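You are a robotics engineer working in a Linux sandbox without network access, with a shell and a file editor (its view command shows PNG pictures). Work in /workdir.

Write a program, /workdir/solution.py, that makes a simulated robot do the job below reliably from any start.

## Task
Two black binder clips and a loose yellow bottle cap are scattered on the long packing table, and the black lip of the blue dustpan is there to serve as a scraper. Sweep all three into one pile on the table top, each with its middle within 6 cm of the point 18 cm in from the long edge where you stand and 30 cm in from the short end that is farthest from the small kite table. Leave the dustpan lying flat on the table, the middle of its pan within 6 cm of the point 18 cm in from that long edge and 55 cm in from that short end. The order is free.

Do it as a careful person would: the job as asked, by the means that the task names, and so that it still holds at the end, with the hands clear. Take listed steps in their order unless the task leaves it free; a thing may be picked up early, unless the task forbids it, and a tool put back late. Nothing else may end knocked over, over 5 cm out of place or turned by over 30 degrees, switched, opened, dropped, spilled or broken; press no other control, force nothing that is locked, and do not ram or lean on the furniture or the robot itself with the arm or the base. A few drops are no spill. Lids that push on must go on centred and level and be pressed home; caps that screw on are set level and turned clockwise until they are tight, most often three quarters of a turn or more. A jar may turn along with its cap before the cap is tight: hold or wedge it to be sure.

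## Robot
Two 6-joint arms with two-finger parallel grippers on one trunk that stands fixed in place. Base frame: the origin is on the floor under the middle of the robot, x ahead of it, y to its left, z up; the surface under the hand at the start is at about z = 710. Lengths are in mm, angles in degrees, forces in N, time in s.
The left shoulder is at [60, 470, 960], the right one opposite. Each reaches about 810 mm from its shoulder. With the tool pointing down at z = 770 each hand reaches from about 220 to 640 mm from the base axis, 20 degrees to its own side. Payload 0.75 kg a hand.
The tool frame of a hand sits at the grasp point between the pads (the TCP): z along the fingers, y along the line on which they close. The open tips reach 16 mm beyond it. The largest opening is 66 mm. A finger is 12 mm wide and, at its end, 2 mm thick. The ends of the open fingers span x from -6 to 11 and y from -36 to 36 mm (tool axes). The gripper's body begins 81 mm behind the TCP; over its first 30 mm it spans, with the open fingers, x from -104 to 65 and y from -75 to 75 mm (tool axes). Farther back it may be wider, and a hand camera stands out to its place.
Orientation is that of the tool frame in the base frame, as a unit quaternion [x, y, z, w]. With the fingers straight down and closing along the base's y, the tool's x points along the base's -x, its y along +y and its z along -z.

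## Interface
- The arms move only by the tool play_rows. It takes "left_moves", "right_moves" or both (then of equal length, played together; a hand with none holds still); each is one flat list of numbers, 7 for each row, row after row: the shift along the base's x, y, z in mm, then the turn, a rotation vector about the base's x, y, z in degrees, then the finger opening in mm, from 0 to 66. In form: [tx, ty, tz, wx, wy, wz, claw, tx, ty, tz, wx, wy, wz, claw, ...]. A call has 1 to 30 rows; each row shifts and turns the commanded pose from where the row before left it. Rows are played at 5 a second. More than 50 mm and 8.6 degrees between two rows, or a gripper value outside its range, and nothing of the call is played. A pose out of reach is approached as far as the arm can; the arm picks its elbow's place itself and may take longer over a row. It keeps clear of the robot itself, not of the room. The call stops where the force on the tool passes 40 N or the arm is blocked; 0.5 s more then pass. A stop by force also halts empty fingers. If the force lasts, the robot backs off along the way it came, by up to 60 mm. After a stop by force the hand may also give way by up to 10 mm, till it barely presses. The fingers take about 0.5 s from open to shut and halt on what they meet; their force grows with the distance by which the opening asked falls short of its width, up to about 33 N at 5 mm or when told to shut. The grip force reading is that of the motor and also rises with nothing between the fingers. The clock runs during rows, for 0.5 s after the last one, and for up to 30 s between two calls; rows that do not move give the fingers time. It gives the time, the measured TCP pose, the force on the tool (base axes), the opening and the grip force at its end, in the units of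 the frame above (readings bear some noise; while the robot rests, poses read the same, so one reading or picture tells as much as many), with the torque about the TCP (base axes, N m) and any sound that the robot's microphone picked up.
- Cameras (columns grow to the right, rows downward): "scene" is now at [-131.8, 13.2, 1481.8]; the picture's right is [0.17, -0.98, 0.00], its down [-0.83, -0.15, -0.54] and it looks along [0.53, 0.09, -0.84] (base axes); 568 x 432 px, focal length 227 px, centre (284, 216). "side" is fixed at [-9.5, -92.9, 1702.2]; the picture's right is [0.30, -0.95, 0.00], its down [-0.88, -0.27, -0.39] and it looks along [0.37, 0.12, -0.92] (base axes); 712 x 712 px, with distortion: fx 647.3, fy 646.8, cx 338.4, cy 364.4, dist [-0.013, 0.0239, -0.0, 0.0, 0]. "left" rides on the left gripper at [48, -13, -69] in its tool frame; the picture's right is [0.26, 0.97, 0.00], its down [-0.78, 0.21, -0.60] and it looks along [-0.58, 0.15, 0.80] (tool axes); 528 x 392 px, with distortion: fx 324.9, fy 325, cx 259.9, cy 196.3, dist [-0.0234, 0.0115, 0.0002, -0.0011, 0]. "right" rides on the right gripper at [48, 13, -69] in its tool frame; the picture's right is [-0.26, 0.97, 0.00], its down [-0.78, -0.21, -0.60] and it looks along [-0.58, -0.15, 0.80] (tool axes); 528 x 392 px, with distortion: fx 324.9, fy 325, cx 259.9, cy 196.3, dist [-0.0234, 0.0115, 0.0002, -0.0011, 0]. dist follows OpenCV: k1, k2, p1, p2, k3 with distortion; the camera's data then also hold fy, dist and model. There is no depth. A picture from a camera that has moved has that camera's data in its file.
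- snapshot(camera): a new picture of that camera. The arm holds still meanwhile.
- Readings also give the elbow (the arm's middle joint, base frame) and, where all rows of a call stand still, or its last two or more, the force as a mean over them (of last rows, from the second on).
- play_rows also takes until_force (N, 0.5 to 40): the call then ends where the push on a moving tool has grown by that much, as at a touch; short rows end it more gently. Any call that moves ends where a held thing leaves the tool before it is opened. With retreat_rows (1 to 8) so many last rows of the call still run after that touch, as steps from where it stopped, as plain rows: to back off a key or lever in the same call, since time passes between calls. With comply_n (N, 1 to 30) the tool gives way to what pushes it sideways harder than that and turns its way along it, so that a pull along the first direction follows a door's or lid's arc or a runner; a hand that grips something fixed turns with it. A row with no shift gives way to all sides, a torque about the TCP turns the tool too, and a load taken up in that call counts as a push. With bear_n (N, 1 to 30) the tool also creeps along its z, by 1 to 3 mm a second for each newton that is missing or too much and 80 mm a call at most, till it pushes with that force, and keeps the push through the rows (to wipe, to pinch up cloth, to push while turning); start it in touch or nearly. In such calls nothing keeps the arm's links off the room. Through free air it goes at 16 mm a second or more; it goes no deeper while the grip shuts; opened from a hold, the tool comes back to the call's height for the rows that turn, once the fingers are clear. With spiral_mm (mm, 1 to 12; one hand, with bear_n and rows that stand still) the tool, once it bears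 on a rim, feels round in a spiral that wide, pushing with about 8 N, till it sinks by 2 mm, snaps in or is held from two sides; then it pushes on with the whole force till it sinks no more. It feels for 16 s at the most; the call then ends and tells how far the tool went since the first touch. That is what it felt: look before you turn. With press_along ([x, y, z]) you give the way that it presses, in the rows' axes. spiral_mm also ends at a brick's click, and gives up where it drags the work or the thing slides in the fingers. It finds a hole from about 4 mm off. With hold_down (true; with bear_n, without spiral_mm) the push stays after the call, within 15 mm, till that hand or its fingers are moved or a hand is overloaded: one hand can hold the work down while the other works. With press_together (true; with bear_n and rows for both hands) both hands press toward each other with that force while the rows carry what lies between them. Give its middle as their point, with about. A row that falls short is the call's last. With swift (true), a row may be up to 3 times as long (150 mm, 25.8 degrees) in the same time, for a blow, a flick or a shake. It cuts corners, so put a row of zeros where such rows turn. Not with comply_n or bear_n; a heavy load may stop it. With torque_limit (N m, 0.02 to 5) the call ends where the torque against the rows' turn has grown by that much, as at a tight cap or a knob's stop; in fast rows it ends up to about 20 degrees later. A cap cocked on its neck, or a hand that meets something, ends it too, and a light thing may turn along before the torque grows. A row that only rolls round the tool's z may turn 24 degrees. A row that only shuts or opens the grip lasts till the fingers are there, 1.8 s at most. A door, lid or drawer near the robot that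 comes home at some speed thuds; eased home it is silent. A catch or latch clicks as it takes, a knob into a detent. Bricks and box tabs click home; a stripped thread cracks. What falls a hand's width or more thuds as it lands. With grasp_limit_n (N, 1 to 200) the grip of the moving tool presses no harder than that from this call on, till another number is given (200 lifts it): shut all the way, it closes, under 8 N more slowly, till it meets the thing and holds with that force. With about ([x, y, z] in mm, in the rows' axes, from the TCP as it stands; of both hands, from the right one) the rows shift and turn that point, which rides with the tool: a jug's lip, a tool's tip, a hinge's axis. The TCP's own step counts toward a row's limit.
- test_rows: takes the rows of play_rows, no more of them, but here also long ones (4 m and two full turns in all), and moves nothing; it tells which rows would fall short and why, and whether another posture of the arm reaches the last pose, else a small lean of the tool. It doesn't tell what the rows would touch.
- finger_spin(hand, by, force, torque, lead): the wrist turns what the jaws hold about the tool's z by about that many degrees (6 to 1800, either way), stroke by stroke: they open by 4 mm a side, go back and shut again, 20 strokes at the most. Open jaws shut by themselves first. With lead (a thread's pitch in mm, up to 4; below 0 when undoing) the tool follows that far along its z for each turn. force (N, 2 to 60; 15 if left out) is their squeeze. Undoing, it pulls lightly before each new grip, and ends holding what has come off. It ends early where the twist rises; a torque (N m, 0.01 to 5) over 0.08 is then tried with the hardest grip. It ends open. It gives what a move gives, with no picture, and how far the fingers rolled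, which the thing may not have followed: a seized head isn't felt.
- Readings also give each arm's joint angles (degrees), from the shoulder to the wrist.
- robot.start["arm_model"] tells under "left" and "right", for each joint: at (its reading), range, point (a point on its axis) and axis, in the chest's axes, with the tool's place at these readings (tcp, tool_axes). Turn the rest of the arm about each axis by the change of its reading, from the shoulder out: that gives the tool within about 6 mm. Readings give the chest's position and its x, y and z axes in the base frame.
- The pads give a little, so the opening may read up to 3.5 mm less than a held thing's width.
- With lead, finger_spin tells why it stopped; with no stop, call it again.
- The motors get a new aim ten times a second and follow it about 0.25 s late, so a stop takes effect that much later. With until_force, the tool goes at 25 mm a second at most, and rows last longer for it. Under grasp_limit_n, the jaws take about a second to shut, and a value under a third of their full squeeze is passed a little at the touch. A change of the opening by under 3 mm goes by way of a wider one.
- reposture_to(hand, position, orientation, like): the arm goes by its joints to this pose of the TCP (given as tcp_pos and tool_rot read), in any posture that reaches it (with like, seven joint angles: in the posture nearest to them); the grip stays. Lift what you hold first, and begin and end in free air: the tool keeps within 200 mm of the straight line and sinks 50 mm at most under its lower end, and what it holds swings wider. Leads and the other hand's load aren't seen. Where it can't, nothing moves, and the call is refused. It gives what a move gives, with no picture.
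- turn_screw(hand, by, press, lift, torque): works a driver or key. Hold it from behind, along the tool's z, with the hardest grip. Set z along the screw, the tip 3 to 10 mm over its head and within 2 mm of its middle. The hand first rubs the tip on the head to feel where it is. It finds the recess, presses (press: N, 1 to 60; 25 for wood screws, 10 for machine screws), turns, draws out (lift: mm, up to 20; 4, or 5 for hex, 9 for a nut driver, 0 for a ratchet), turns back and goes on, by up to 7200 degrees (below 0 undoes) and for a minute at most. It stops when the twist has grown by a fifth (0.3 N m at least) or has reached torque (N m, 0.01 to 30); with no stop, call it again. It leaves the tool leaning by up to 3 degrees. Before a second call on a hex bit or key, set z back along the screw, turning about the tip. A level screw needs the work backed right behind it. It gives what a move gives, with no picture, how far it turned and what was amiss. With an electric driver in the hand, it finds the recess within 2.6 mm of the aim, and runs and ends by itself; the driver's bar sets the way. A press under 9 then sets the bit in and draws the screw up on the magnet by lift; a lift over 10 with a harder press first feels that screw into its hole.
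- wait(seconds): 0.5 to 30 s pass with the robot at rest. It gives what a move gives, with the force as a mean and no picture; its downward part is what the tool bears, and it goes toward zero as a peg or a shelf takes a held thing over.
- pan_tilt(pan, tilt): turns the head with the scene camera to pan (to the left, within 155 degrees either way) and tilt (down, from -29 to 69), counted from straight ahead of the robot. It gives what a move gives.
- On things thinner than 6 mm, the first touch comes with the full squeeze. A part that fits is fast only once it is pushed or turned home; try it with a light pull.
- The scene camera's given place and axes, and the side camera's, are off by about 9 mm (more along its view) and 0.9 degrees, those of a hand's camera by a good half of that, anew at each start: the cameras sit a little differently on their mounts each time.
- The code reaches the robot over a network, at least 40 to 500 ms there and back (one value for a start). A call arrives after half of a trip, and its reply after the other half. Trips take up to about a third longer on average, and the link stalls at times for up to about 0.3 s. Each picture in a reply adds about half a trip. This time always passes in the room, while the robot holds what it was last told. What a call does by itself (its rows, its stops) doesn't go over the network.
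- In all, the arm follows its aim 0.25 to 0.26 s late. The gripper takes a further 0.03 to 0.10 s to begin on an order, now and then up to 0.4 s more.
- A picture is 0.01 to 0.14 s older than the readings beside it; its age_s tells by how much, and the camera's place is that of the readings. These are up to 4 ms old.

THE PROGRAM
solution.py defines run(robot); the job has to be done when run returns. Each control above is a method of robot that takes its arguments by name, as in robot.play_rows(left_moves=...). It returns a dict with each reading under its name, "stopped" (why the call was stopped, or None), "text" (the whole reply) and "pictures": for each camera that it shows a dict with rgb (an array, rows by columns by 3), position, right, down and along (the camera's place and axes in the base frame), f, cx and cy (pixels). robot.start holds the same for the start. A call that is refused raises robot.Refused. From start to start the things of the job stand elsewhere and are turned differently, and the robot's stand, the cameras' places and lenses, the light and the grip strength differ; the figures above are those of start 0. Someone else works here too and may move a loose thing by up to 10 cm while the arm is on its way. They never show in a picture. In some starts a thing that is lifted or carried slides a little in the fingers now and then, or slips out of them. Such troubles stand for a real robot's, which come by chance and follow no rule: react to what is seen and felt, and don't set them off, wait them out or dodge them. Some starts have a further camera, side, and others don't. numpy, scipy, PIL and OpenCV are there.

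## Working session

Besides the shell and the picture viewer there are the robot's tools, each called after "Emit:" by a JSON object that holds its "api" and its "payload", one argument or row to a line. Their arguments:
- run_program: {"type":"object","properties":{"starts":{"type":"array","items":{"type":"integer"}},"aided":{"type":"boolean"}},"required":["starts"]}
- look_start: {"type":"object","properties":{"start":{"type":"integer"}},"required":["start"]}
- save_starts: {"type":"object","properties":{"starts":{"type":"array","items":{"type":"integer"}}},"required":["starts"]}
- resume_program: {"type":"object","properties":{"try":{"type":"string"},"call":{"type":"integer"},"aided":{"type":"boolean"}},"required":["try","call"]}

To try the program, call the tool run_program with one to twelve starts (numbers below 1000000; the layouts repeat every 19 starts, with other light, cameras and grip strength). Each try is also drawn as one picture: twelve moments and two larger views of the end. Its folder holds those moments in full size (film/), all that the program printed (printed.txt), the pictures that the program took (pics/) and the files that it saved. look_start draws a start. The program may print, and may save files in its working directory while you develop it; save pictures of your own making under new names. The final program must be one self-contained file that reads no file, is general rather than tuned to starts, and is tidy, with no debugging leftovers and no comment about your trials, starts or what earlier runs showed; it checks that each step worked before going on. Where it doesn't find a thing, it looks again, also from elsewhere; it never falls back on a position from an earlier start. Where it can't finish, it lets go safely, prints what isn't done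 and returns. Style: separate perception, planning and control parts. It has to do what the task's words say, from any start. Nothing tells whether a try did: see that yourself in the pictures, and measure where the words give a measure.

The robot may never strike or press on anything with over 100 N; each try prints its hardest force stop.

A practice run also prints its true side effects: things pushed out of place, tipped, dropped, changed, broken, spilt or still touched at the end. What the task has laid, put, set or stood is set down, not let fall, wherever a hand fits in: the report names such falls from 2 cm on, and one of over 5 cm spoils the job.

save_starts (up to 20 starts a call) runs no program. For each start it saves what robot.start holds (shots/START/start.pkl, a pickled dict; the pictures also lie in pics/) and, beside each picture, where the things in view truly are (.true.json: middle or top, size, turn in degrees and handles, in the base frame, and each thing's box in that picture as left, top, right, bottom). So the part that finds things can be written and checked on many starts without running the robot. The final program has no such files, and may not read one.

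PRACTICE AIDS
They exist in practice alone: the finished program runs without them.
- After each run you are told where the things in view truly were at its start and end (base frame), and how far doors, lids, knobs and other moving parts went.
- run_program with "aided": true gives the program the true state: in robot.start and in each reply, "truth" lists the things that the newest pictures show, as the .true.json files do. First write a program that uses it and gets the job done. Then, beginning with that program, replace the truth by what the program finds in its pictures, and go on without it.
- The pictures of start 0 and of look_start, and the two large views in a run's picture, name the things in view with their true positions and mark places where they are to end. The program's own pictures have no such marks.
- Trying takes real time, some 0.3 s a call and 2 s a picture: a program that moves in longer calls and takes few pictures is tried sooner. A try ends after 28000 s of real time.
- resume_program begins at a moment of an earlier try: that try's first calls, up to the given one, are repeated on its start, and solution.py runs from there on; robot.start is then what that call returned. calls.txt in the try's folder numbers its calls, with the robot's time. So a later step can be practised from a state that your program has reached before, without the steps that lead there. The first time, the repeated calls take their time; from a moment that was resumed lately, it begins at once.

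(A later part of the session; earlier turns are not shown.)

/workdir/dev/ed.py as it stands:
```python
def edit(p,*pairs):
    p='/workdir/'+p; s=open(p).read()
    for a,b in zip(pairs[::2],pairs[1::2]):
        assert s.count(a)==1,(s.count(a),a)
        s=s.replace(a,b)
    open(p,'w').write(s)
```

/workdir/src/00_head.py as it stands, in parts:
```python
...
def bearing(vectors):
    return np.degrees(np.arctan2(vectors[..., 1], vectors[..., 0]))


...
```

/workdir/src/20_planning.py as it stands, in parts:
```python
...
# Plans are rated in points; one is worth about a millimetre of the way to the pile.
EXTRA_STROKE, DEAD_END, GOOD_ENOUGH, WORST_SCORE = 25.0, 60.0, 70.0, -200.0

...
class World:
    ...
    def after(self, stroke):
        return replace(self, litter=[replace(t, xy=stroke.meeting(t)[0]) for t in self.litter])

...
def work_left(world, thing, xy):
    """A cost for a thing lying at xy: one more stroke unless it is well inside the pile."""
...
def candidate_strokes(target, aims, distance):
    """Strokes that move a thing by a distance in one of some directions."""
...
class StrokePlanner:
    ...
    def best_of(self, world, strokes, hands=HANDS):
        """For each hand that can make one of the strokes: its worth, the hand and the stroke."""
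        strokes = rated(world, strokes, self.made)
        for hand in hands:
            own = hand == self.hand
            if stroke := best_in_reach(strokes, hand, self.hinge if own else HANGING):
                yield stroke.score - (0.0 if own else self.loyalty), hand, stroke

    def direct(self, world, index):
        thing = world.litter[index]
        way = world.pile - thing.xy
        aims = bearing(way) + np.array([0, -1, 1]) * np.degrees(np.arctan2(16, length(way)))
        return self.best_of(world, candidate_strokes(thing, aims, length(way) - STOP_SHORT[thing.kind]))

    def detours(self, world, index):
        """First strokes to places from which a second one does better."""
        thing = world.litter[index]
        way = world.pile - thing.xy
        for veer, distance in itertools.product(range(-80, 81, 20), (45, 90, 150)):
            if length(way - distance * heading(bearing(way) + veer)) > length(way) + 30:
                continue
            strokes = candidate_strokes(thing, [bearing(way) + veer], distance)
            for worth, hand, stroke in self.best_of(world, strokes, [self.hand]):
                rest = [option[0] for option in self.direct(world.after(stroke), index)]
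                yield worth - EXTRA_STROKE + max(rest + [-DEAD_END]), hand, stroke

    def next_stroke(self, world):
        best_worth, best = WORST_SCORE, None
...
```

```bash
cd /workdir && sed -n 228,268p src/20_planning.py && cat src/30_control.py && cat dev/sim.py dev/ed.py dev/build.sh dev/wrap.py
```

```text
    x, y, yaw, pitch = combinations(range(280, 561, 40), SIDE[hand] * np.arange(-80, 481, 40),
                                    tool.yaw + np.arange(-120, 121, 30), (30, 45))
    hanging = tool_holding(pan_pose(np.c_[x, y], yaw, pitch, hover(pitch, hinge)), hinge)
    tools = Pose(np.c_[x, y, hanging.pos[:, 2]], hanging.rot)
    pans = pan_held_by(tools, hinge)
    cost = (length(tools.pos - tool.pos) + 2.5 * np.abs(yaw - tool.yaw)
            + 25 * hiding(hand, tools, pans, eye, places)
            + 8 * lack(world.table.inset(pans.point([-150, 0, 0])[:, :2]), 90))
    cost[slack(hand, tools, pans) < 15] = np.inf
    ways = (plan_carry(hand, tool, tools[i], hinge) for i in np.argsort(cost)[:8])
    return next((way for way in ways if way), [])


# ----------------------------------------------------------------- strokes ---

@dataclass
class Stroke(Batch):
    """One straight pass of the lip over the table."""
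    start: np.ndarray
    course: np.ndarray  # the way that the lip moves
    front: np.ndarray   # the way that its leading side faces
    travel: np.ndarray
    drawn: np.ndarray   # 1 if the hand goes ahead of the lip, 0 if it pushes it
    pitch: np.ndarray
    bank: np.ndarray    # above 0, the left end of the leading side is up
    score: np.ndarray

    def lip_at(self, travel):
        return self.start + np.asarray(travel)[..., None] * heading(self.course)

    def landing_points(self, sideways):
        return self.start[..., None, :] + heading(self.front + 90)[..., None, :] * sideways[:, None]

    def gap_at(self, sideways):
        """The lip's height over the table at places along it."""
        slope = np.radians(self.bank)[..., None]
        return PAN_HALF_WIDTH * np.abs(slope) + sideways * slope

    @property
    def overhang(self):
        """The pan's underside meets a thing this much sooner than the lip's edge."""
# =============================================================================
# Control
# =============================================================================

ROW_LIMIT = (49.0, 8.4)     # mm and degrees for each row
FREE_PACE = (42.0, 7.5)
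CARRY_PACE = (28.0, 6.0)
FINE_PACE = (13.0, 3.5)
ROWS_PER_CALL = 30

# Degrees by which the shoulder and the elbow stay behind their commands; the
# last two grow with the hand's distance from the shoulder, in mm.
FRICTION_LAG = np.array([0.65, 0.5])
FRICTION_LAG_PER_MM = np.array([0.0012, 0.0])
SAG_PER_MM = np.array([0.0031, 0.0])


class Setback(Exception):
    """A step did not work, and the job has to take it up anew."""


class GiveUp(Exception):
    """The job cannot go on."""


class Rig:
    """The robot, with its latest readings and its calibrated scene camera."""

    def __init__(self, robot):
        self.robot = robot
        self.readings = robot.start
        self.head_camera = None
        self.arms = {hand: Arm(self, hand) for hand in HANDS}

    def play(self, hand, rows):
        for first in range(0, len(rows), ROWS_PER_CALL):
            moves = np.ravel(rows[first:first + ROWS_PER_CALL]).tolist()
            try:
                self.readings = self.robot.play_rows(**{f"{hand}_moves": moves})
            except self.robot.Refused as refusal:
                raise Setback(f"a move of the {hand} arm was refused: {refusal}") from refusal
            if self.readings["stopped"]:
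                raise Setback(f"the {hand} arm stopped: {self.readings['stopped']}")

    def view(self, camera):
        tools = [arm.tool for arm in self.arms.values() if arm.hand != camera]
        return View(self.robot.snapshot(camera=camera)["pictures"][camera], tools)

    def turn_head(self, pan):
        self.readings = self.robot.pan_tilt(pan=pan, tilt=66)
        self.head_camera = None

    def scene(self):
        view = self.view("scene")
        if self.head_camera is None:
            self.head_camera = calibrate_head(view)
        return view.seen_from(self.head_camera)


class Arm:
    """Moves one hand to true poses.

    The commands lead the soft joints by their usual lag, and each move starts
    from the measured pose, which takes up the rest. The readings' own error,
    once a camera has shown it, is kept in axes that turn with the arm.
    """

    def __init__(self, rig, hand):
        self.rig, self.hand = rig, hand
        self.opening = OPEN
        self.shift_error, self.turn_error = np.zeros(3), np.zeros(3)
        self.drive = np.zeros(2)    # the way that shoulder and elbow last ran, from -1 to 1
        self.finger_mask = View(rig.readings["pictures"][hand]).black
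        self.parked = False

    def reading(self):
        readings = self.rig.readings
        return Pose(np.array(readings[f"{self.hand}_tcp_pos"], float),
                    Rotation.from_quat(readings[f"{self.hand}_tool_rot"]).as_matrix())

    def axes_at(self, tool):
        return turn("z", bearing(tool.pos - SHOULDER[self.hand]))

    def with_error(self, tool, sign):
        axes = sign * self.axes_at(tool)
        return tool.nudged(axes @ self.shift_error, axes @ self.turn_error, tool.pos)

    @property
    def tool(self):
        return self.with_error(self.reading(), 1)

    def is_truly_at(self, tool):
        reading, axes = self.reading(), self.axes_at(tool)
        self.shift_error = (tool.pos - reading.pos) @ axes
        self.turn_error = to_rotvec(tool.rot @ reading.rot.T) @ axes

    def holds_handle(self):
        return self.opening == 0 and 14 < self.rig.readings[f"{self.hand}_opening"] < 32

    def command_for(self, tool):
        arm = posture(self.hand, tool)
        reach = length((tool.pos - SHOULDER[self.hand])[:2])
        lag = SAG_PER_MM * reach + self.drive * (FRICTION_LAG + FRICTION_LAG_PER_MM * reach)
        axis = at_height(heading(arm.swing - 90), 0.0)
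        return tool.nudged(0, lag[1] * axis, arm.elbow).nudged(0, lag[0] * axis, SHOULDER[self.hand])

    def rows_for(self, last, tool):
        before, old, new = self.command_for(last), posture(self.hand, last), posture(self.hand, tool)
        run = np.array([new.rise - old.rise, new.stretch - old.stretch])
        self.drive = np.clip(self.drive + run / 0.2, -1, 1)
        after = self.command_for(tool)
        step = np.array([after.pos - before.pos, to_rotvec(after.rot @ before.rot.T)])
        count = int(np.max(length(step) / ROW_LIMIT)) + 1
        return [np.append(step / count, self.opening)] * count

    def move(self, waypoints, pace):
        rows, last = [], self.reading()
        for waypoint in waypoints:
            for tool in between(self.hand, last, self.with_error(waypoint, -1), *pace):
                rows += self.rows_for(last, tool)
                last = tool
        self.parked = False
        try:
            self.rig.play(self.hand, rows)
        except Setback:
            self.drive = np.array([-1.0, 0.0])      # a stop leaves the command with no lead
            raise
        if self.opening == 0 and not self.holds_handle():
            raise Setback("the dustpan left the fingers")

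    def settle(self, tool, within=4.0, tries=2):
        for _ in range(tries):
            off = length(tool.pos - self.tool.pos), 3 * length(to_rotvec(tool.rot @ self.tool.rot.T))
            if max(off) > within:
                self.move([tool], FINE_PACE)

    def grip(self, opening):
        self.opening = opening
        self.rig.play(self.hand, [[0.0] * 6 + [opening]] * 3)

    def park(self):
        if not self.parked:
            self.move([raised(self.tool, lack(self.tool.pos[2], TABLE_Z + 140)), PARKED[self.hand]],
                      FREE_PACE)
            self.parked = True

    def view(self):
        """A picture from the open hand. What is black in all of them is its fingers."""
        view = self.rig.view(self.hand)
        self.finger_mask = self.finger_mask & view.black
        return view


from sol import *
from data import *
import time,sys,pickle,os
np.set_printoptions(suppress=True,precision=0,linewidth=200)
if not os.path.exists('worlds.pkl'):
    W=[]
    for k,D in survey().items():
        v=View(D['scene_ahead']); v=v.seen_from(calibrate_head(v)); T={(t['name'],tuple(t.get('centre',[]))):t for n in D if isinstance(D[n],dict) and n!='start' for t in D[n]['truth']}.values()
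        tb=(np.array([D['xe'],D['ye']],float),0.); L=[('cap' if t['name']=='lid' else 'clip',np.array(t['centre'][:2]),1) for t in T if t['name'] in('lid','binder clip')]
        pan=find_pan(v); W.append((tb,find_clutter(v,Table(*tb),find_litter(v,Table(*tb)),pan),L,pan.pos[:2],pan.yaw))
    pickle.dump(W,open('worlds.pkl','wb'))
W=pickle.load(open('worlds.pkl','rb')); eye=np.array([-142,0,1471.])
DR=[]
def sim(w,pan):
    out=[]; hand='right'; hold=False; n=0; done=[]
    for it in range(25):
        if not hold:
            if not w.strays() and w.pan_in_place(pan): return out,True
            r=plan_pick_up(w,hand,pan)
            if r is None: hand=OTHER[hand]; r=plan_pick_up(w,hand,pan)
            if r is None: return out+['NOPICK %s %d'%(pan.point([-171,0,0])[:2],pan.yaw)],False
            out.append('%s(l%d s%d)'%(hand[0].upper(),r.lean,r.slide)); tool=r.stages(40)[-1][0]; hold=True; n+=1; continue
        pl=[t.xy for t in w.litter]; way=plan_stand_aside(w,hand,tool,40,eye,pl)
        if way: tool=way[-1]; out.append('v%d'%hiding(hand,tool,pan_held_by(tool,40),eye,pl))
        s=StrokePlanner(hand,40,30 if n==1 else 60,done).next_stroke(w); r=None
        if s is None:
            r=None if w.strays() else plan_lay_down(w,hand,40)
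            if r is None: r=plan_lay_down(w,hand,40,OTHER[hand])
            if r is None: s=StrokePlanner(hand,40,np.inf,done).next_stroke(w); out.append('forced')
            if r is None and s is None: return out+['STUCK'],False
        way=plan_carry(hand,tool,s.stages(40)[0][0] if s else r.stages(40)[-1][0],40)
        if way is None: out.append('NOWAY')
        elif len(way)>1: out.append('hub')
        if s:
            tool=s.stages(40)[-1][0]; E=[s.meeting(t)[0] for t in w.litter]; DR.append((hand,s))
            mv=''.join(str(i) for i,(t,e) in enumerate(zip(w.litter,E)) if length(t.xy-e)>1)
            for t,e in zip(w.litter,E): t.xy=e
            out.append('%s%s:%d%s/p%d/sc%d/T%d'%(('B' if s.bank else '')+('drag' if s.drawn else 'push'),mv,wrap(s.course),'k%d'%round(s.front-s.course) if abs(s.front-s.course)>1 else '',s.pitch,s.score,-clutter_score(w,s[None])[0]))
        else:
            pan=pan_pose(r.lip,r.yaw); out.append('lay%s y%d l%d s%d'%(pan.point(PAN_MIDDLE)[:2]-w.pan_goal,r.yaw,r.lean,r.slide)); hold=False; hand=OTHER[hand]
    return out,False
if __name__=='__main__':
  ims=[]
  for k,(tb,c,L,lip,yaw) in enumerate(W):
    t=time.time(); out,ok=sim(World(Table(*tb),c,[Sighting(*l) for l in sorted(L,key=lambda l:(l[0],-l[1][1]))]),pan_pose(lip,yaw)); print(k,ok,'%.1fs'%(time.time()-t),' '.join(out))
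    im=np.full(c.shape+(3,),255,np.uint8); im[Table(*tb).inset(MAP_XY)>0]=(230,200,150); im[c>0]=(170,170,220); im[MAP_XY[...,0]<169]//=2
    px=lambda p:np.round((np.array(p)-MAP_ORIGIN)/2).astype(np.int32)[...,::-1]
    for l in L: cv2.circle(im,px(l[1]).tolist(),7,(0,0,0),-1)
    cv2.circle(im,px(Table(*tb).place(180,300)).tolist(),30,(0,150,0))
    for h,s in DR:
        e=s.landing_points(np.array([-121.5,121.5])); d=s.lip_at(s.travel)-s.start; col=(255,0,0) if h=='right' else (0,0,255)
        cv2.polylines(im,[px([e[0],e[1],e[1]+d,e[0]+d]).copy()],True,col); cv2.polylines(im,[px(e).copy()],False,col,2)
    DR.clear(); ims.append(im[::-1,::-1][90:,50:490])
  mont(ims,4,labels=range(19))
def edit(p,*pairs):
    p='/workdir/'+p; s=open(p).read()
    for a,b in zip(pairs[::2],pairs[1::2]):
        assert s.count(a)==1,(s.count(a),a)
        s=s.replace(a,b)
    open(p,'w').write(s)
#!/bin/bash
# build.sh [dev]: join the parts; with "dev", add the logging wrapper
cd /workdir; cat src/[0-9]*.py > dev/sol.py; cp dev/sol.py solution.py
[ "$1" = dev ] && cat dev/wrap.py >> solution.py
exit 0


# ---- development logger ----
import pickle, time, traceback
def _dev():
    global run
    np.set_printoptions(suppress=True, linewidth=200)
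    st = dict(T={}, clock=0, n=0, job=None, log=[], depth=0)
    def P(*a):
        with open('dbg.txt', 'a') as f: print('%3d %5.1f' % (st['n'], st['clock']), *a, file=f)
    def I(v): return '(' + ','.join('%d' % round(x) for x in np.ravel(v)) + ')'
    def F(v): return '(' + ','.join('%.1f' % x for x in np.ravel(v)) + ')'
    def truepan():
        t = st['T'].get('dustpan')
        if not t: return None
        t = t[0]; c = np.array(t['centre']); hd = np.array(t['handles'][0])
        B = np.array([[a, b, d] for a in (-171.5, 171.5) for b in (-122.5, 122.5) for d in (-32, 32)])
        Rm = lambda v: turn('z', v[0]) @ turn('y', v[1]) @ turn('x', v[2])
        def f(v):
            R = Rm(v); z = (B @ R.T)[:, 2]
            return np.r_[R @ [-118.5, 0, 17] + c - hd, (np.degrees(np.arccos(np.clip(R[2, 2], -1, 1))) - t['tilt']) * 1.4, np.ptp(z) - np.diff(t['foot_top_z']), wrap(v[0] - t['yaw']) * 1.4]
        v = min([least_squares(f, [t['yaw'], t['tilt'], s], max_nfev=15) for s in (-3, 3)], key=lambda r: r.cost).x
        return Pose(c + Rm(v) @ [171.5, 0, -32], Rm(v))
    def objs(): return ' '.join(n[0] + I(t['centre'][:2]) + ('^%d' % t['tilt'] if t.get('tilt', 0) > 8 else '') + ('z%d' % t['centre'][2] if abs(t['centre'][2] - 718) > 4 else '') for n in ('lid', 'binder clip') for t in st['T'].get(n, []))
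    class Proxy:
        def __init__(s, r): s.r = r; s.start = r.start; s.Refused = r.Refused
        def __getattr__(s, name):
            def call(**kw):
                l = getattr(s.r, name)(**kw); st['n'] += 1; st['clock'] = l.get('clock', st['clock'])
                if l.get('truth'):
                    T = {}
                    for t in l['truth']: T.setdefault(t['name'], []).append(t)
                    st['T'].update(T)
                j = st['job']
                st['log'].append((name, kw, l, None if j is None or j.holder is None else (j.holder.hand, j.hinge, j.held_pan().pos, j.held_pan().rot)))
                if name == 'play_rows':
                    h = list(kw)[0].split('_')[0]; pan = truepan(); a = j.rig.arms[h]; j.rig.readings = l
                    if j.holder is a or l['stopped']:
                        out = ['   ', h[0], len(kw[h + '_moves']) // 7, 'tcp' + I(l[h + '_tcp_pos']), 'op%.0f' % l[h + '_opening'], 'F%d' % length(l[h + '_force'])]
                        if pan is not None:
                            rel = pan.rot.T @ a.tool.rot @ TOOL_DOWN
                            out += ['lip' + I(pan.pos[:2]), 'z' + I(pan.points(np.array([[0, 122, 0], [0, -122, 0]]))[:, 2] - 710), 'y%d p%d' % (pan.yaw, -np.degrees(np.arcsin(pan.rot[2, 0]))), 'rel' + I(to_rotvec(rel)), 'g' + I((a.reading().pos - pan.pos) @ pan.rot)]
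                            o = objs()
                            if o != st.get('o'): out.append(o); st['o'] = o
                        P(*out, *(['STOP', l['stopped']] if l['stopped'] else []))
                    for w in ('reach', 'short', 'thud', 'clear of', 'sound'):
                        if w in l['text']: P('    TEXT', l['text'][max(0, l['text'].index(w) - 80):l['text'].index(w) + 120].replace('\n', ' | ')); break
                return l
            return call
    def hook(owner, name, before=None, after=None):
        f = owner[name] if isinstance(owner, dict) else getattr(owner, name)
        def g(*a, **k):
            if before: P(before(*a, **k))
            r = f(*a, **k)
            if after: P(after(r, *a, **k))
            return r
        owner.__setitem__(name, g) if isinstance(owner, dict) else setattr(owner, name, g)
    G = globals()
    import builtins
    def pr(*a, **k):
        builtins.print(*a, **k)
        if not k: P('PRINT', *a)
    G['print'] = pr
    hook(Job, 'sweep', lambda j, s: 'SWEEP %s %s %s->%s yaw %d pitch %d skew %d bank %d score %d exp %s' % (j.holder.hand, 'drag' if s.drawn else 'push', I(s.start), I(s.lip_at(s.travel)), wrap(s.front + 180 * s.drawn), s.pitch, round(s.front - s.course), s.bank, s.score, ' '.join(I(s.meeting(t)[0]) for t in j.world.litter)))
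    hook(Job, 'lay_down', lambda j, r, *a, **k: 'LAY %s lip %s yaw %d lean %d slide %s' % (j.holder.hand, I(r.lip), r.yaw, r.lean, I(r.slide)))
    hook(Job, 'pick_up', lambda j, a, r: 'PICK %s lean %d slide %d pan lip %s yaw %.1f' % (a.hand, r.lean, r.slide, I(j.pan.pos[:2]), j.pan.yaw) + (' true %s %.1f' % (I(truepan().pos[:2]), truepan().yaw) if truepan() else ''))
    hook(Job, 'survey', after=lambda r, j: 'TABLE pile %s yaw %.2f' % (F(j.world.pile), j.world.table.yaw))
    hook(Job, 'search', after=lambda r, j, *a, **k: 'SEEN ' + ' '.join('%s%s:%d' % (t.kind, I(t.xy), length(t.xy - j.world.pile)) for t in r))
    hook(G, 'held_pan_error', after=lambda r, *a: '  hold ' + ('None' if r is None else '%s %s hinge %.1f' % (F(r[0]), F(r[1]), st['job'].hinge + r[2])))
    hook(G, 'tool_over_pan', after=lambda r, v, t, p: '  over ' + ('None' if r is None else '%s %s' % (F(r.pos - t.pos), F(to_rotvec(r.rot @ t.rot.T)))))
    init = Job.__init__
    def init2(j, r): init(j, r); st['job'] = j
    Job.__init__ = init2
    run0 = run
    def run(robot):
        try: run0(Proxy(robot))
        except Exception: P(traceback.format_exc()); raise
        finally:
            j = st['job']
            P('END', objs(), *(['pan middle', I(j.pan.point(PAN_MIDDLE)[:2] - j.world.pan_goal)] if j and j.pan and j.world else []))
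            pickle.dump([('start', {}, robot.start, None)] + st['log'], open('log.pkl', 'wb'))
_dev()
```

```bash
cd /workdir && cat src/10_perception.py
```

```text
# =============================================================================
# Perception
# =============================================================================

EDGE_BEVEL = 5.0
FARTHEST_LITTER = 720.0     # no lip gets behind a thing that lies farther ahead
MAP_CELL = 2.0
MAP_ORIGIN = np.array([60.0, -760.0])
MAP_XY = MAP_ORIGIN + MAP_CELL * np.moveaxis(np.indices((400, 720)), 0, -1)


class View:
    """An undistorted picture with its camera's pose and its colour features."""

    def __init__(self, picture, tools=()):
        axes = np.array([picture[key] for key in ("right", "down", "along")], float)
        self.camera = Pose(np.array(picture["position"], float), axes.T)
        self.focal = np.array([picture["f"], picture.get("fy", picture["f"])], float)
        self.centre = np.array([picture["cx"], picture["cy"]], float) - 0.5
        rgb = np.asarray(picture["rgb"], np.float32)
        lens = np.diag([*self.focal, 1.0])
        lens[:2, 2] = self.centre
        dist = np.array(picture.get("dist", np.zeros(5)), float)
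        maps = cv2.initUndistortRectifyMap(lens, dist, None, lens, rgb.shape[1::-1], cv2.CV_32FC1)
        rgb = cv2.remap(rgb, *maps, cv2.INTER_LINEAR, borderMode=cv2.BORDER_REPLICATE)
        red, green, blue = cv2.split(cv2.GaussianBlur(rgb, (0, 0), 0.6))

        warmth = (red - blue) / (red + blue + 20)
        tint = (green - red) / (green + red + 20)
        wood = (warmth > 0.22) & (np.abs(tint + 0.13) < 0.08) & (red > 90)

        def of_wood(feature, usual):
            return float(np.median(feature[wood])) if wood.any() else usual

        # These three are 1 on the bare table; greenness is 0 there.
        self.light = red / of_wood(red, 185.0)
        self.chroma = (red - blue) / of_wood(red - blue, 95.0)
        self.warmth = warmth / of_wood(warmth, 0.32)
        self.greenness = tint - of_wood(tint, -0.13)
        self.blue = (warmth < -0.09) & (blue - red > 18)
        self.bluish = (warmth < 0.02) & (blue - green > 0.075 * (blue + green + 20))
        self.black = ~self.blue & (self.chroma < 0.5) & (self.light < 0.62)
        self.decoys = [tool.point(HAND_CAMERA) for tool in tools]

    def seen_from(self, camera):
        view = copy.copy(self)
        view.camera = camera
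        return view

    def nudged(self, error):
        return self.seen_from(self.camera.nudged(error[:3], error[3:6], self.camera.pos))

    def project(self, points):
        local = (points - self.camera.pos) @ self.camera.rot
        return local[..., :2] / np.maximum(local[..., 2:], 1.0) * self.focal + self.centre

    def ground(self, pixels, z=TABLE_Z):
        """Where the rays through pixels meet a level plane."""
        rays = at_height((pixels - self.centre) / self.focal, 1.0) @ self.camera.rot.T
        reach = (z - self.camera.pos[2]) / np.minimum(rays[..., 2:], -1e-3)
        return self.camera.pos[:2] + rays[..., :2] * reach

    def sample(self, feature, points):
        """A feature's values at a grid of points; 0 outside the picture."""
        pixels = self.project(points).astype(np.float32)
        return cv2.remap(feature.astype(np.float32), pixels, None, cv2.INTER_LINEAR)

    def top_view(self, feature, z=TABLE_Z):
        return self.sample(feature, at_height(MAP_XY, z))

    def shows(self, pixels):
        size = np.array(self.light.shape[::-1])
        return np.all((pixels > 3) & (pixels < size - 4), axis=-1)


def robust_fit(residuals, spread, scales, starts=None):
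    """Fit corrections of a known spread about zero, ignoring ever finer outliers."""
    spread = np.array(spread, float)

    def weighted(x, scale):
        error = residuals(x) / scale
        return np.r_[np.sign(error) * np.sqrt(np.log1p(error ** 2)), x / spread]

    x = np.zeros(len(spread))
    if starts is not None:
        x = min(np.array(starts, float), key=lambda s: np.sum(weighted(s, scales[0]) ** 2))
    for scale in scales:
        x = x + spread * least_squares(lambda step: weighted(x + spread * step, scale),
                                       np.zeros(len(x)), ftol=1e-4, max_nfev=30).x
    return x


def largest_region(mask):
    labels, count = ndimage.label(mask)
    if not count:
        return mask
    return labels == 1 + np.argmax(np.bincount(labels.ravel())[1:])


def zero_crossings(feature, where):
    """Subpixel (column, row) places within a mask where a feature changes sign."""
    found = []
    for dx, dy in ((1, 0), (0, 1)):
        there = feature[dy:, dx:]
        window = np.s_[:there.shape[0], :there.shape[1]]
        rows, cols = np.nonzero((feature[window] * there < 0) & where[window])
        share = feature[rows, cols] / (feature[rows, cols] - there[rows, cols])
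        found.append(np.c_[cols + dx * share, rows + dy * share])
    return np.vstack(found)


def thinned(points, count=200):
    return points[::max(1, len(points) // count)]


def outline_distance(pixels, shapes):
    """Signed distance to the outline of several convex shapes, given by their corners."""
    distance = np.full(len(pixels), np.inf)
    for corners in shapes:
        hull = corners[cv2.convexHull(corners.astype(np.float32), returnPoints=False)[:, 0]]
        sides = np.roll(hull, -1, axis=0) - hull
        normals = sides[:, ::-1] * [1, -1] / (length(sides)[:, None] + 1e-9)
        normals = np.vstack([normals, np.eye(2), -np.eye(2)])
        distance = np.minimum(distance, (pixels @ normals.T - (hull @ normals.T).max(0)).max(1))
    return distance


# ----------------------------------------------------------------- cameras ---

def calibrate_head(view):
    """The scene camera's true pose, from the edges of the robot's own plate."""
    rim = [(PLATE_FRONT, y, 0) for y in np.linspace(-330, 330, 40)]
    for side in (-1, 1):
        rim += [(PLATE_BACK, side * y, 180) for y in np.linspace(90, 520, 20)]
        rim += [(x, side * PLATE_HALF_WIDTH, side * 90) for x in np.linspace(-220, 160, 30)]
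    places, outward = np.array(rim)[:, :2], heading(np.array(rim)[:, 2])
    error = np.zeros(6)
    for search, scales in ((45, (12, 3)), (8, (1,))):
        steps = np.arange(-search, search, 0.5)
        probes = at_height(places[:, None] + outward[:, None] * steps[:, None], PLATE_TOP)
        guess = view.nudged(error)
        rise = ndimage.gaussian_filter1d(guess.sample(view.light, probes), 4, order=1)
        pixels = guess.project(probes[np.arange(len(probes)), rise.argmax(1)])
        good = (rise.max(1) > 0.01) & view.shows(pixels)

        def residuals(x):
            offsets = view.nudged(x).ground(pixels, PLATE_TOP) - places
            return (offsets * outward).sum(1)[good]

        error = robust_fit(residuals, [6, 6, 10, 0.7, 0.7, 0.7], scales, [error])
    return view.nudged(error).camera


def calibrate_hand(view, tool, finger_mask):
    """A hand camera's view, moved to where its open fingers show it to sit."""
    fingers = [tool.points(OPEN_FINGER * [1, side, 1]) for side in (-1, 1)]
    dark = ndimage.binary_opening(finger_mask, np.ones((5, 5)))
    pixels = zero_crossings(ndimage.gaussian_filter(dark * 1.0, 1) - 0.5, np.ones_like(dark))
    tips = view.project(np.array([finger[:2].mean(0) for finger in fingers]))
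    pixels = thinned(pixels[length(pixels[:, None] - tips).min(1) < 65])

    def residuals(shift):
        return outline_distance(pixels, [view.project(f - shift) for f in fingers])

    starts = list(itertools.product(np.arange(-10, 11, 2.5), repeat=3))
    return view.nudged(np.r_[robust_fit(residuals, [2, 2, 2], (4, 1), starts), np.zeros(3)])


# ------------------------------------------------------------------- table ---

def table_top(view):
    """The table's surface in the top view, shaded parts included."""
    wood = (view.chroma > 0.5) | ((view.warmth > 0.85) & (view.chroma > 0.26))
    return largest_region(ndimage.binary_opening(view.top_view(wood) > 0.5, iterations=2))


def short_end_points(view):
    """Points of the top view where the lit table top ends on the left."""
    wood = view.top_view((view.chroma > 0.45) & (view.light > 0.68)) > 0.5
    wood = largest_region(ndimage.binary_opening(wood, iterations=2))
    rows = np.flatnonzero(wood.any(1))
    cols = wood.shape[1] - 1 - wood[rows, ::-1].argmax(1)
    points = MAP_XY[rows, cols] + [0, EDGE_BEVEL]
    return points[view.shows(view.project(at_height(points, TABLE_Z)))]


def long_edge_points(view):
    """Points of the top view where the table top ends toward the robot."""
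    wood = table_top(view)
    cols = np.flatnonzero(wood.any(0))
    points = MAP_XY[wood[:, cols].argmax(0), cols] - [EDGE_BEVEL, 0]
    return points[view.shows(view.project(at_height(points, TABLE_Z)))]


def straight_part(points, direction):
    """Most of the points that lie on one line running roughly in a direction."""
    best = points[:0]
    for angle in direction + np.arange(-12, 12.1, 0.5):
        across = points @ heading(angle + 90)
        together = np.abs(across[:, None] - across) < 3.0
        if len(points) and together.sum(1).max() > len(best):
            best = points[together[together.sum(1).argmax()]]
    return best


def find_short_end(scene):
    """A table whose short end is right and whose long edge is yet to be found, or None."""
    points = straight_part(short_end_points(scene), 0.0)
    if len(points) < 50:
        return None
    slope, offset = np.polyfit(points[:, 0], points[:, 1], 1)
    return Table(np.array([0.0, offset]), float(np.degrees(np.arctan(slope))))


def register(view, table, landmarks, edge_known):
    """Correct a hand camera's view by the table's edges and by litter placed before.

    Returns the view and the table, or None where too little is seen to do so.
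    """
    def pixels_of(points, z):
        return view.project(at_height(np.reshape(points, (-1, 2)), z))

    edge = straight_part(long_edge_points(view), 90.0)
    if len(edge) < 50:
        return None
    end = short_end_points(view)
    end = straight_part(end[np.abs(table.from_end(end)) < 70], 0.0)
    edge_pixels = thinned(pixels_of(edge, TABLE_Z), 12)
    end_pixels = thinned(pixels_of(end if len(end) > 40 else [], TABLE_Z), 6)
    pairs = [(seen.xy, mark.xy) for seen in find_litter(view) for mark in landmarks
             if seen.kind == mark.kind and length(seen.xy - mark.xy) < 90]
    seen_pixels = pixels_of([seen for seen, _ in pairs], LITTER_Z)
    marks = np.reshape([mark for _, mark in pairs], (-1, 2))

    def residuals(x):
        guess = view.nudged(x)
        return np.r_[table.from_edge(guess.ground(edge_pixels)) - x[6],
                     table.from_end(guess.ground(end_pixels)),
                     np.repeat(guess.ground(seen_pixels, LITTER_Z) - marks, 4)]

    start = np.r_[np.zeros(6), 0.0 if edge_known else np.median(table.from_edge(edge))]
    spread = [6, 6, 6, 3, 3, 3, 0.1 if edge_known else 1000.0]
    x = robust_fit(residuals, spread, (25, 8, 3), [start])
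    view = view.nudged(x)
    if not edge_known and not np.any(length(view.ground(seen_pixels, LITTER_Z) - marks) < 8):
        return None
    return view, Table(table.place(x[6], 0.0), table.yaw)


# ------------------------------------------------------------------ litter ---

@dataclass
class Sighting:
    kind: str
    xy: np.ndarray
    strength: float


def small_regions(mask, smallest, widest):
    """Index arrays of the top view's regions with at least an area and at most a width."""
    labels, _ = ndimage.label(mask, np.ones((3, 3)))
    for number, box in enumerate(ndimage.find_objects(labels), start=1):
        region = labels[box] == number
        if max(region.shape) * MAP_CELL <= widest:
            rows, cols = np.nonzero(ndimage.binary_opening(region, iterations=2))
            if len(rows) * MAP_CELL ** 2 >= smallest:
                yield rows + box[0].start, cols + box[1].start


def find_litter(view, table=None):
    """The cap and the clips that stand free in a view, the surest first."""
    light, chroma, warmth, greenness, blue = (view.top_view(feature, LITTER_Z) for feature in (
        view.light, view.chroma, view.warmth, view.greenness, view.blue))
    shade = np.clip(ndimage.grey_closing(light, 35), 0.5, 1.0)
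    light, chroma = light / shade, chroma / shade
    pan = ndimage.binary_dilation(ndimage.binary_opening(blue > 0.5, iterations=2), iterations=3)
    dark = ((light < 0.52) | (chroma < 0.22)) & ~pan
    wood = (chroma > 0.5) & (greenness > -0.045)

    def bareness(cells):
        """The share of bare table around a region; 0 where no litter can be."""
        xy = MAP_XY[cells].mean(0)
        if (xy[0] > FARTHEST_LITTER or (table is not None and table.inset(xy) < -10)
                or any(length(view.ground(view.project(decoy), LITTER_Z) - xy) < 42
                       for decoy in view.decoys)):
            return 0.0
        region = np.zeros_like(wood)
        region[cells] = True
        region = ndimage.binary_dilation(region, iterations=4)
        return wood[ndimage.binary_dilation(region, iterations=4) & ~region].mean()

    caps, clips = [], []
    for cells in small_regions((greenness > 0.055) & (warmth > 0.6) & (light > 0.35), 350, 80):
        if bareness(cells) > 0.4:
            caps.append(Sighting("cap", MAP_XY[cells].mean(0), greenness[cells].sum()))
    for cells in small_regions(dark, 260, 110):
        blackness = 1 - np.percentile(light[cells], 10)
        if blackness > 0.6 and np.percentile(chroma[cells], 25) < 0.36 and bareness(cells) > 0.62:
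            clips += [Sighting("clip", xy, blackness + bareness(cells))
                      for xy in clip_middles(MAP_XY[cells], view)]
    caps.sort(key=lambda seen: -seen.strength)
    clips.sort(key=lambda seen: -seen.strength)
    return caps[:1] + clips[:2]


def clip_middles(points, view):
    """The middle of a black patch, or two middles if it is too large for one clip."""
    middle = points.mean(0)
    slant = length(middle - view.camera.pos[:2]) / (view.camera.pos[2] - LITTER_Z)
    if len(points) * MAP_CELL ** 2 < 920 + 300 * slant:
        return [middle]
    along = (points - middle) @ np.linalg.svd(points - middle, full_matrices=False)[2][0]
    return [points[along < 0].mean(0), points[along >= 0].mean(0)]


def find_clutter(scene, table, litter, pan):
    """A top view that numbers whatever else lies on the table, clear film included."""
    warmth = ndimage.gaussian_filter(scene.top_view(scene.warmth), 2)
    greenness = ndimage.gaussian_filter(scene.top_view(scene.greenness), 2)
    clutter = (warmth < 0.87) | (np.abs(greenness) > 0.04)
    plate_edge = scene.ground(scene.project(np.array([PLATE_FRONT, 0.0, PLATE_TOP])))
    clutter &= (table.inset(MAP_XY) > 16) & (MAP_XY[..., 0] > plate_edge[0] + 16)
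    for thing in litter:
        clutter &= length(MAP_XY - thing.xy) > 30
    pixels = scene.project(at_height(MAP_XY[clutter], TABLE_Z))
    clutter[clutter] = outline_distance(pixels, pan_shapes(scene, pan)) > 4
    return ndimage.label(ndimage.binary_opening(clutter, np.ones((10, 10))))[0]


# ----------------------------------------------------------------- dustpan ---

def pan_solids():
    """Convex parts of the dustpan: its tray, its two side walls and its handle."""
    wall = np.array([[-PAN_DEPTH, PAN_HALF_WIDTH, PAN_HEIGHT], [-PAN_DEPTH, PAN_HALF_WIDTH - 1.5, 0],
                     [-1, PAN_HALF_WIDTH, 0], [-164, PAN_HALF_WIDTH, PAN_HEIGHT - 2]])
    walls = [wall, wall * [1, -1, 1]]
    circle = heading(np.arange(0, 360, 45))
    handle = [np.c_[np.full(8, x), radius * circle + [0, z]] for x, radius, z in
              ((-PAN_DEPTH, 12.6, 39.2), (-325.5, 11.5, 50.3), (-PAN_LENGTH, 4.0, 50.3))]
    return [np.vstack([w[:3] for w in walls]), *walls, np.vstack(handle)]


PAN_SOLIDS = pan_solids()


def pan_shapes(view, pan):
    return [view.project(pan.points(solid)) for solid in PAN_SOLIDS]


def match_outline(view, blue, pan_at, spread, scales, starts=None):
    """Fit pan_at(x) to a blue region. Returns x and the share of its outline that agrees."""
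    brightness = np.where(ndimage.binary_fill_holes(blue | view.bluish), -1, view.light - 0.62)
    near_wood = ndimage.maximum_filter(view.chroma, 7) > 0.3
    background = np.where(near_wood, view.chroma - 0.3, brightness)
    blue_outline = zero_crossings(background, ndimage.binary_dilation(blue, iterations=2))
    if len(blue_outline) < 25:
        return np.zeros(len(spread)), 0.0
    inside = thinned(np.argwhere(blue)[:, ::-1], 60)

    def distance(pixels, x):
        return outline_distance(pixels, pan_shapes(view, pan_at(x)))

    def fit(outline, scales, starts):
        pixels = np.vstack([inside, thinned(outline)])
        least = np.where(np.arange(len(pixels)) < len(inside), 0.0, -np.inf)
        return robust_fit(lambda x: np.maximum(distance(pixels, x), least), spread, scales, starts)

    x = fit(blue_outline, scales, starts)
    # The black lip's edge is told from other dark things by lying on the first fit.
    edges = zero_crossings(background, ndimage.maximum_filter(blue, 41))
    x = fit(edges[np.abs(distance(edges, x)) < 4 * scales[-1]], scales[-1:], [x])
    return x, float(np.mean(np.abs(distance(blue_outline, x)) < 1.5 * scales[-1]))


def blue_on_table(scene):
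    """The largest blue region over the table's near part."""
    xy = scene.ground(np.moveaxis(np.indices(scene.blue.shape)[::-1], 0, -1))
    near = np.all((xy > MAP_XY[0, 0]) & (xy < MAP_XY[-1, -1]), axis=-1)
    return largest_region(scene.blue & near)


def pan_mismatch(view, pan):
    """The pixels that speak against a pose, as a share of the pan's: wood within it, blue beside it.

    An arm in front of the pan is neither.
    """
    shapes = pan_shapes(view, pan)
    corners = np.vstack(shapes)
    pixels = np.argwhere(np.ones_like(view.blue))[:, ::-1]
    pixels = pixels[np.all((pixels > corners.min(0) - 15) & (pixels < corners.max(0) + 15), axis=1)]
    distance = outline_distance(pixels, shapes)
    wood, blue = (mask[pixels[:, 1], pixels[:, 0]] for mask in (view.warmth > 0.7, view.blue))
    against = (wood & (distance < -1.5)) | (blue & (distance > 1.5) & (distance < 15))
    return against.sum() / max((distance < 0).sum(), 1)


def find_pan(scene):
    """The pose of the dustpan lying on the table, or None."""
    blue = blue_on_table(scene)
    if blue.sum() < 150:
        return None
    middle = scene.ground(np.argwhere(blue).mean(0)[::-1], TABLE_Z + 20)
    best, best_share = None, 0.6
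    for yaw in range(0, 360, 30):
        def pan_at(x):
            return pan_pose(middle + x[:2] + 145 * heading(yaw + x[2]), wrap(yaw + x[2]))

        x, share = match_outline(scene, blue, pan_at, [40, 40, 20], (5, 0.7))
        share -= 3 * pan_mismatch(scene, pan_at(x))
        if share > best_share:
            best, best_share = pan_at(x), share
    if best is not None and pan_mismatch(scene, best) > 0.002:
        return propped_up(scene, blue, best)
    return best


def propped_up(scene, blue, flat):
    """The pose of a pan that has come to lie on a thing, from its best flat pose."""
    def pan_at(x):
        pan = flat.nudged(at_height(x[:2], 0.0), x[2:], flat.point(PAN_MIDDLE))
        return raised(pan, TABLE_Z - pan.points(PAN_SOLIDS[0])[:, 2].min())

    starts = [[0, 0, *(4 * heading(angle)), 0] for angle in range(0, 360, 45)]
    fits = [match_outline(scene, blue, pan_at, [15, 15, 3, 3, 3], (2, 0.7), [x]) for x in starts]
    return pan_at(max(fits, key=lambda fit: fit[1])[0])


def tool_over_pan(view, tool, pan):
    """The true pose of a hand, read as `tool`, whose camera looks down on the pan; or None."""
    def pan_at(x):
        return pan.nudged(-x[:3], -x[3:], tool.pos + x[:3])

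    blue = ndimage.binary_opening(view.blue | view.bluish, iterations=2)
    blue = ndimage.binary_propagation(view.blue & blue, mask=blue)
    x, share = match_outline(view, blue, pan_at, [3, 3, 3, 1.5, 1.5, 1.5], (20, 5, 1.2))
    believable = share > 0.55 and length(x[:3]) < 20 and length(x[3:]) < 16
    return tool.nudged(x[:3], x[3:], tool.pos) if believable else None


def held_pan_error(scene, pan):
    """How the held pan differs from where it is thought to hang, or None if it is not seen.

    Returns a shift, a turn about the grip, and a further swing about the hinge.
    """
    grip = pan.point(GRIP)

    def parts(x):
        return x[:3], pan.rot @ [x[3], 0, x[4]], x[5]

    def pan_at(x):
        shift, rotvec, swing = parts(x)
        return pan.nudged(0, pan.rot[:, 1] * swing, grip).nudged(shift, rotvec, grip)

    blue = scene.blue.copy()
    blue[blue] = outline_distance(np.argwhere(blue)[:, ::-1], pan_shapes(scene, pan)) < 35
    starts = [[0, 0, 0, roll, 0, swing] for roll in (-10, 0, 10) for swing in range(-20, 41, 5)]
    x, share = match_outline(scene, blue, pan_at, [3.5, 3.5, 3, 1.2, 1.2, 6], (4, 0.7), starts)
    return parts(x) if share > 0.6 else None
```

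```bash
cd /workdir && cp -r src dev/src_v3 && cd dev && python - <<'E'
from ed import edit
edit('src/20_planning.py',
'''            strokes = candidate_strokes(thing, [bearing(way) + veer], distance)
            for worth, hand, stroke in self.best_of(world, strokes, [self.hand]):
                rest = [option[0] for option in self.direct(world.after(stroke), index)]
                yield worth - EXTRA_STROKE + max(rest + [-DEAD_END]), hand, stroke
''',
'''            strokes = candidate_strokes(thing, [bearing(way) + veer], distance)
            for worth, hand, stroke in self.best_of(world, strokes):
                rest = [option[0] for option in self.direct(world.after(stroke), index)]
                worth = min(worth + max(rest + [-DEAD_END]), work_left(world, thing, thing.xy))
                yield worth - EXTRA_STROKE, hand, stroke
''',
'WORST_SCORE = 25.0, 60.0','WORST_SCORE = 70.0, 60.0')
E
./build.sh dev && time python sim.py
```

```text
0 True 1.8s R(l8 s0) lay[  0. -32.] y-90 l0 s0 L(l24 s0) v0 drag1:-77/p39/sc183/T0 v0 drag02:47/p39/sc151/T0 v0 drag02:122/p39/sc161/T0 v0 lay[0. 0.] y-60 l16 s0
1 True 8.4s R(l8 s0) push02:136/p55/sc154/T0 drag01:-17k21/p55/sc171/T0 v0 push0:90/p47/sc143/T0 lay[0. 0.] y-180 l8 s0
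2 True 8.6s R(l8 s35) drag2:145k11/p39/sc156/T0 v0 push0:60/p55/sc123/T0 v0 Bdrag012:-72k-21/p31/sc-123/T35 v0 push012:67/p47/sc293/T0 v0 lay[0. 0.] y-180 l8 s0
3 True 6.5s R(l8 s0) push02:118/p31/sc184/T0 lay[ 32. -32.] y-75 l0 s0 L(l24 s0) drag0:34/p39/sc169/T0 v0 drag1:-97/p47/sc165/T0 v0 lay[0. 0.] y-60 l16 s0
4 True 8.9s R(l0 s70) push02:123/p39/sc177/T0 lay[0. 0.] y-90 l8 s0 L(l24 s0) drag0:31/p31/sc180/T0 v0 Bpush012:-102/p47/sc-61/T53 drag012:114/p47/sc201/T2 v0 lay[0. 0.] y-75 l24 s35
5 True 8.6s R(l8 s0) lay[0. 0.] y-90 l-15 s0 L(l24 s0) v1 drag1:-70/p47/sc185/T0 v0 drag0:53/p39/sc155/T0 v0 Bdrag2:177/p39/sc41/T86 v0 lay[0. 0.] y-60 l16 s0
6 True 1.4s R(l8 s0) lay[  0. -96.] y-60 l8 s0 L(l16 s0) v0 drag02:134/p39/sc187/T0 v0 drag1:-56/p39/sc156/T0 v0 drag0:49/p39/sc152/T0 v0 lay[0. 0.] y-60 l8 s0
7 True 7.0s R(l8 s35) drag2:160k21/p39/sc106/T0 v0 lay[0. 0.] y-90 l8 s0 L(l24 s0) drag0:53/p31/sc138/T0 v0 Bdrag1:-109/p47/sc85/T100 v0 lay[0. 0.] y-75 l24 s35
8 True 9.4s R(l8 s0) drag2:-145/p31/sc-23/T0 v0 push02:96/p39/sc245/T0 lay[0. 0.] y-60 l8 s0 L(l24 s0) drag01:-78k11/p55/sc241/T0 v0 hub drag0:15/p47/sc129/T0 v1 lay[0. 0.] y-60 l24 s0
9 True 7.1s R(l8 s0) push02:124/p47/sc167/T0 hub lay[0. 0.] y-75 l8 s0 L(l24 s0) drag1:-77/p55/sc87/T0 v0 hub drag01:18k11/p47/sc327/T0 v0 lay[0. 0.] y-60 l24 s0
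10 True 5.7s R(l8 s35) push02:134/p47/sc130/T0 lay[0. 0.] y-90 l8 s0 L(l24 s0) drag0:56/p31/sc148/T0 v0 push1:-106k-11/p47/sc105/T0 lay[0. 0.] y-75 l24 s35
11 True 5.9s R(l8 s0) drag2:142k21/p31/sc112/T0 v0 lay[ 0. 32.] y-60 l8 s0 L(l24 s0) v0 drag1:-100k11/p47/sc176/T0 v0 drag0:53/p39/sc152/T0 v0 lay[0. 0.] y-60 l24 s0
12 True 3.9s R(l8 s35) Bdrag2:-155/p31/sc-82/T39 v0 push02:92/p39/sc273/T0 lay[0. 0.] y-60 l8 s0 L(l16 s0) drag1:-91/p39/sc158/T0 v0 drag0:10/p39/sc129/T0 v0 lay[0. 0.] y-60 l16 s0
13 True 4.7s R(l8 s35) drag2:172/p31/sc10/T0 v0 push02:67/p39/sc277/T0 v0 lay[0. 0.] y-60 l8 s0 L(l16 s0) drag01:-67/p47/sc207/T0 v0 lay[0. 0.] y-60 l16 s0
14 True 7.6s R(l0 s0) drag02:138/p47/sc160/T0 v0 push0:60/p55/sc123/T0 v0 lay[ 0. 32.] y-60 l8 s0 L(l24 s0) v0 drag1:-68/p55/sc184/T32 v0 hub lay[ 0. 24.] y-60 l24 s0
15 True 3.5s R(l8 s0) lay[ -0. -32.] y-30 l8 s0 L(l24 s0) v0 drag01:-24/p47/sc195/T0 v0 drag02:60/p39/sc154/T0 v0 drag2:148/p31/sc144/T0 v0 lay[0. 0.] y-60 l16 s0
16 True 11.8s R(l8 s35) lay[0. 0.] y-90 l8 s0 L(l24 s0) v0 Bdrag1:-66/p47/sc198/T16 v0 drag0:53/p31/sc138/T0 v0 push2:-116/p47/sc-77/T101 hub Bdrag2:165/p39/sc100/T0 v0 lay[0. 0.] y-75 l24 s35
17 True 14.3s R(l8 s35) push2:129k11/p47/sc135/T0 hub lay[ 32. -32.] y-90 l8 s35 L(l24 s35) drag0:47/p39/sc210/T0 v0 Bdrag1:-96/p39/sc98/T60 v0 lay[ 0. -0.] y-105 l24 s70
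18 True 11.0s R(l0 s0) hub lay[  0. -32.] y-90 l0 s0 L(l24 s0) v0 push1:-86/p47/sc33/T0 drag01:47/p39/sc208/T0 v0 drag02:133k-11/p31/sc155/T0 v0 drag1:-7/p47/sc109/T0 v0 lay[0. 0.] y-60 l16 s0
real	2m17.175s
user	2m12.933s
sys	0m2.560s
```

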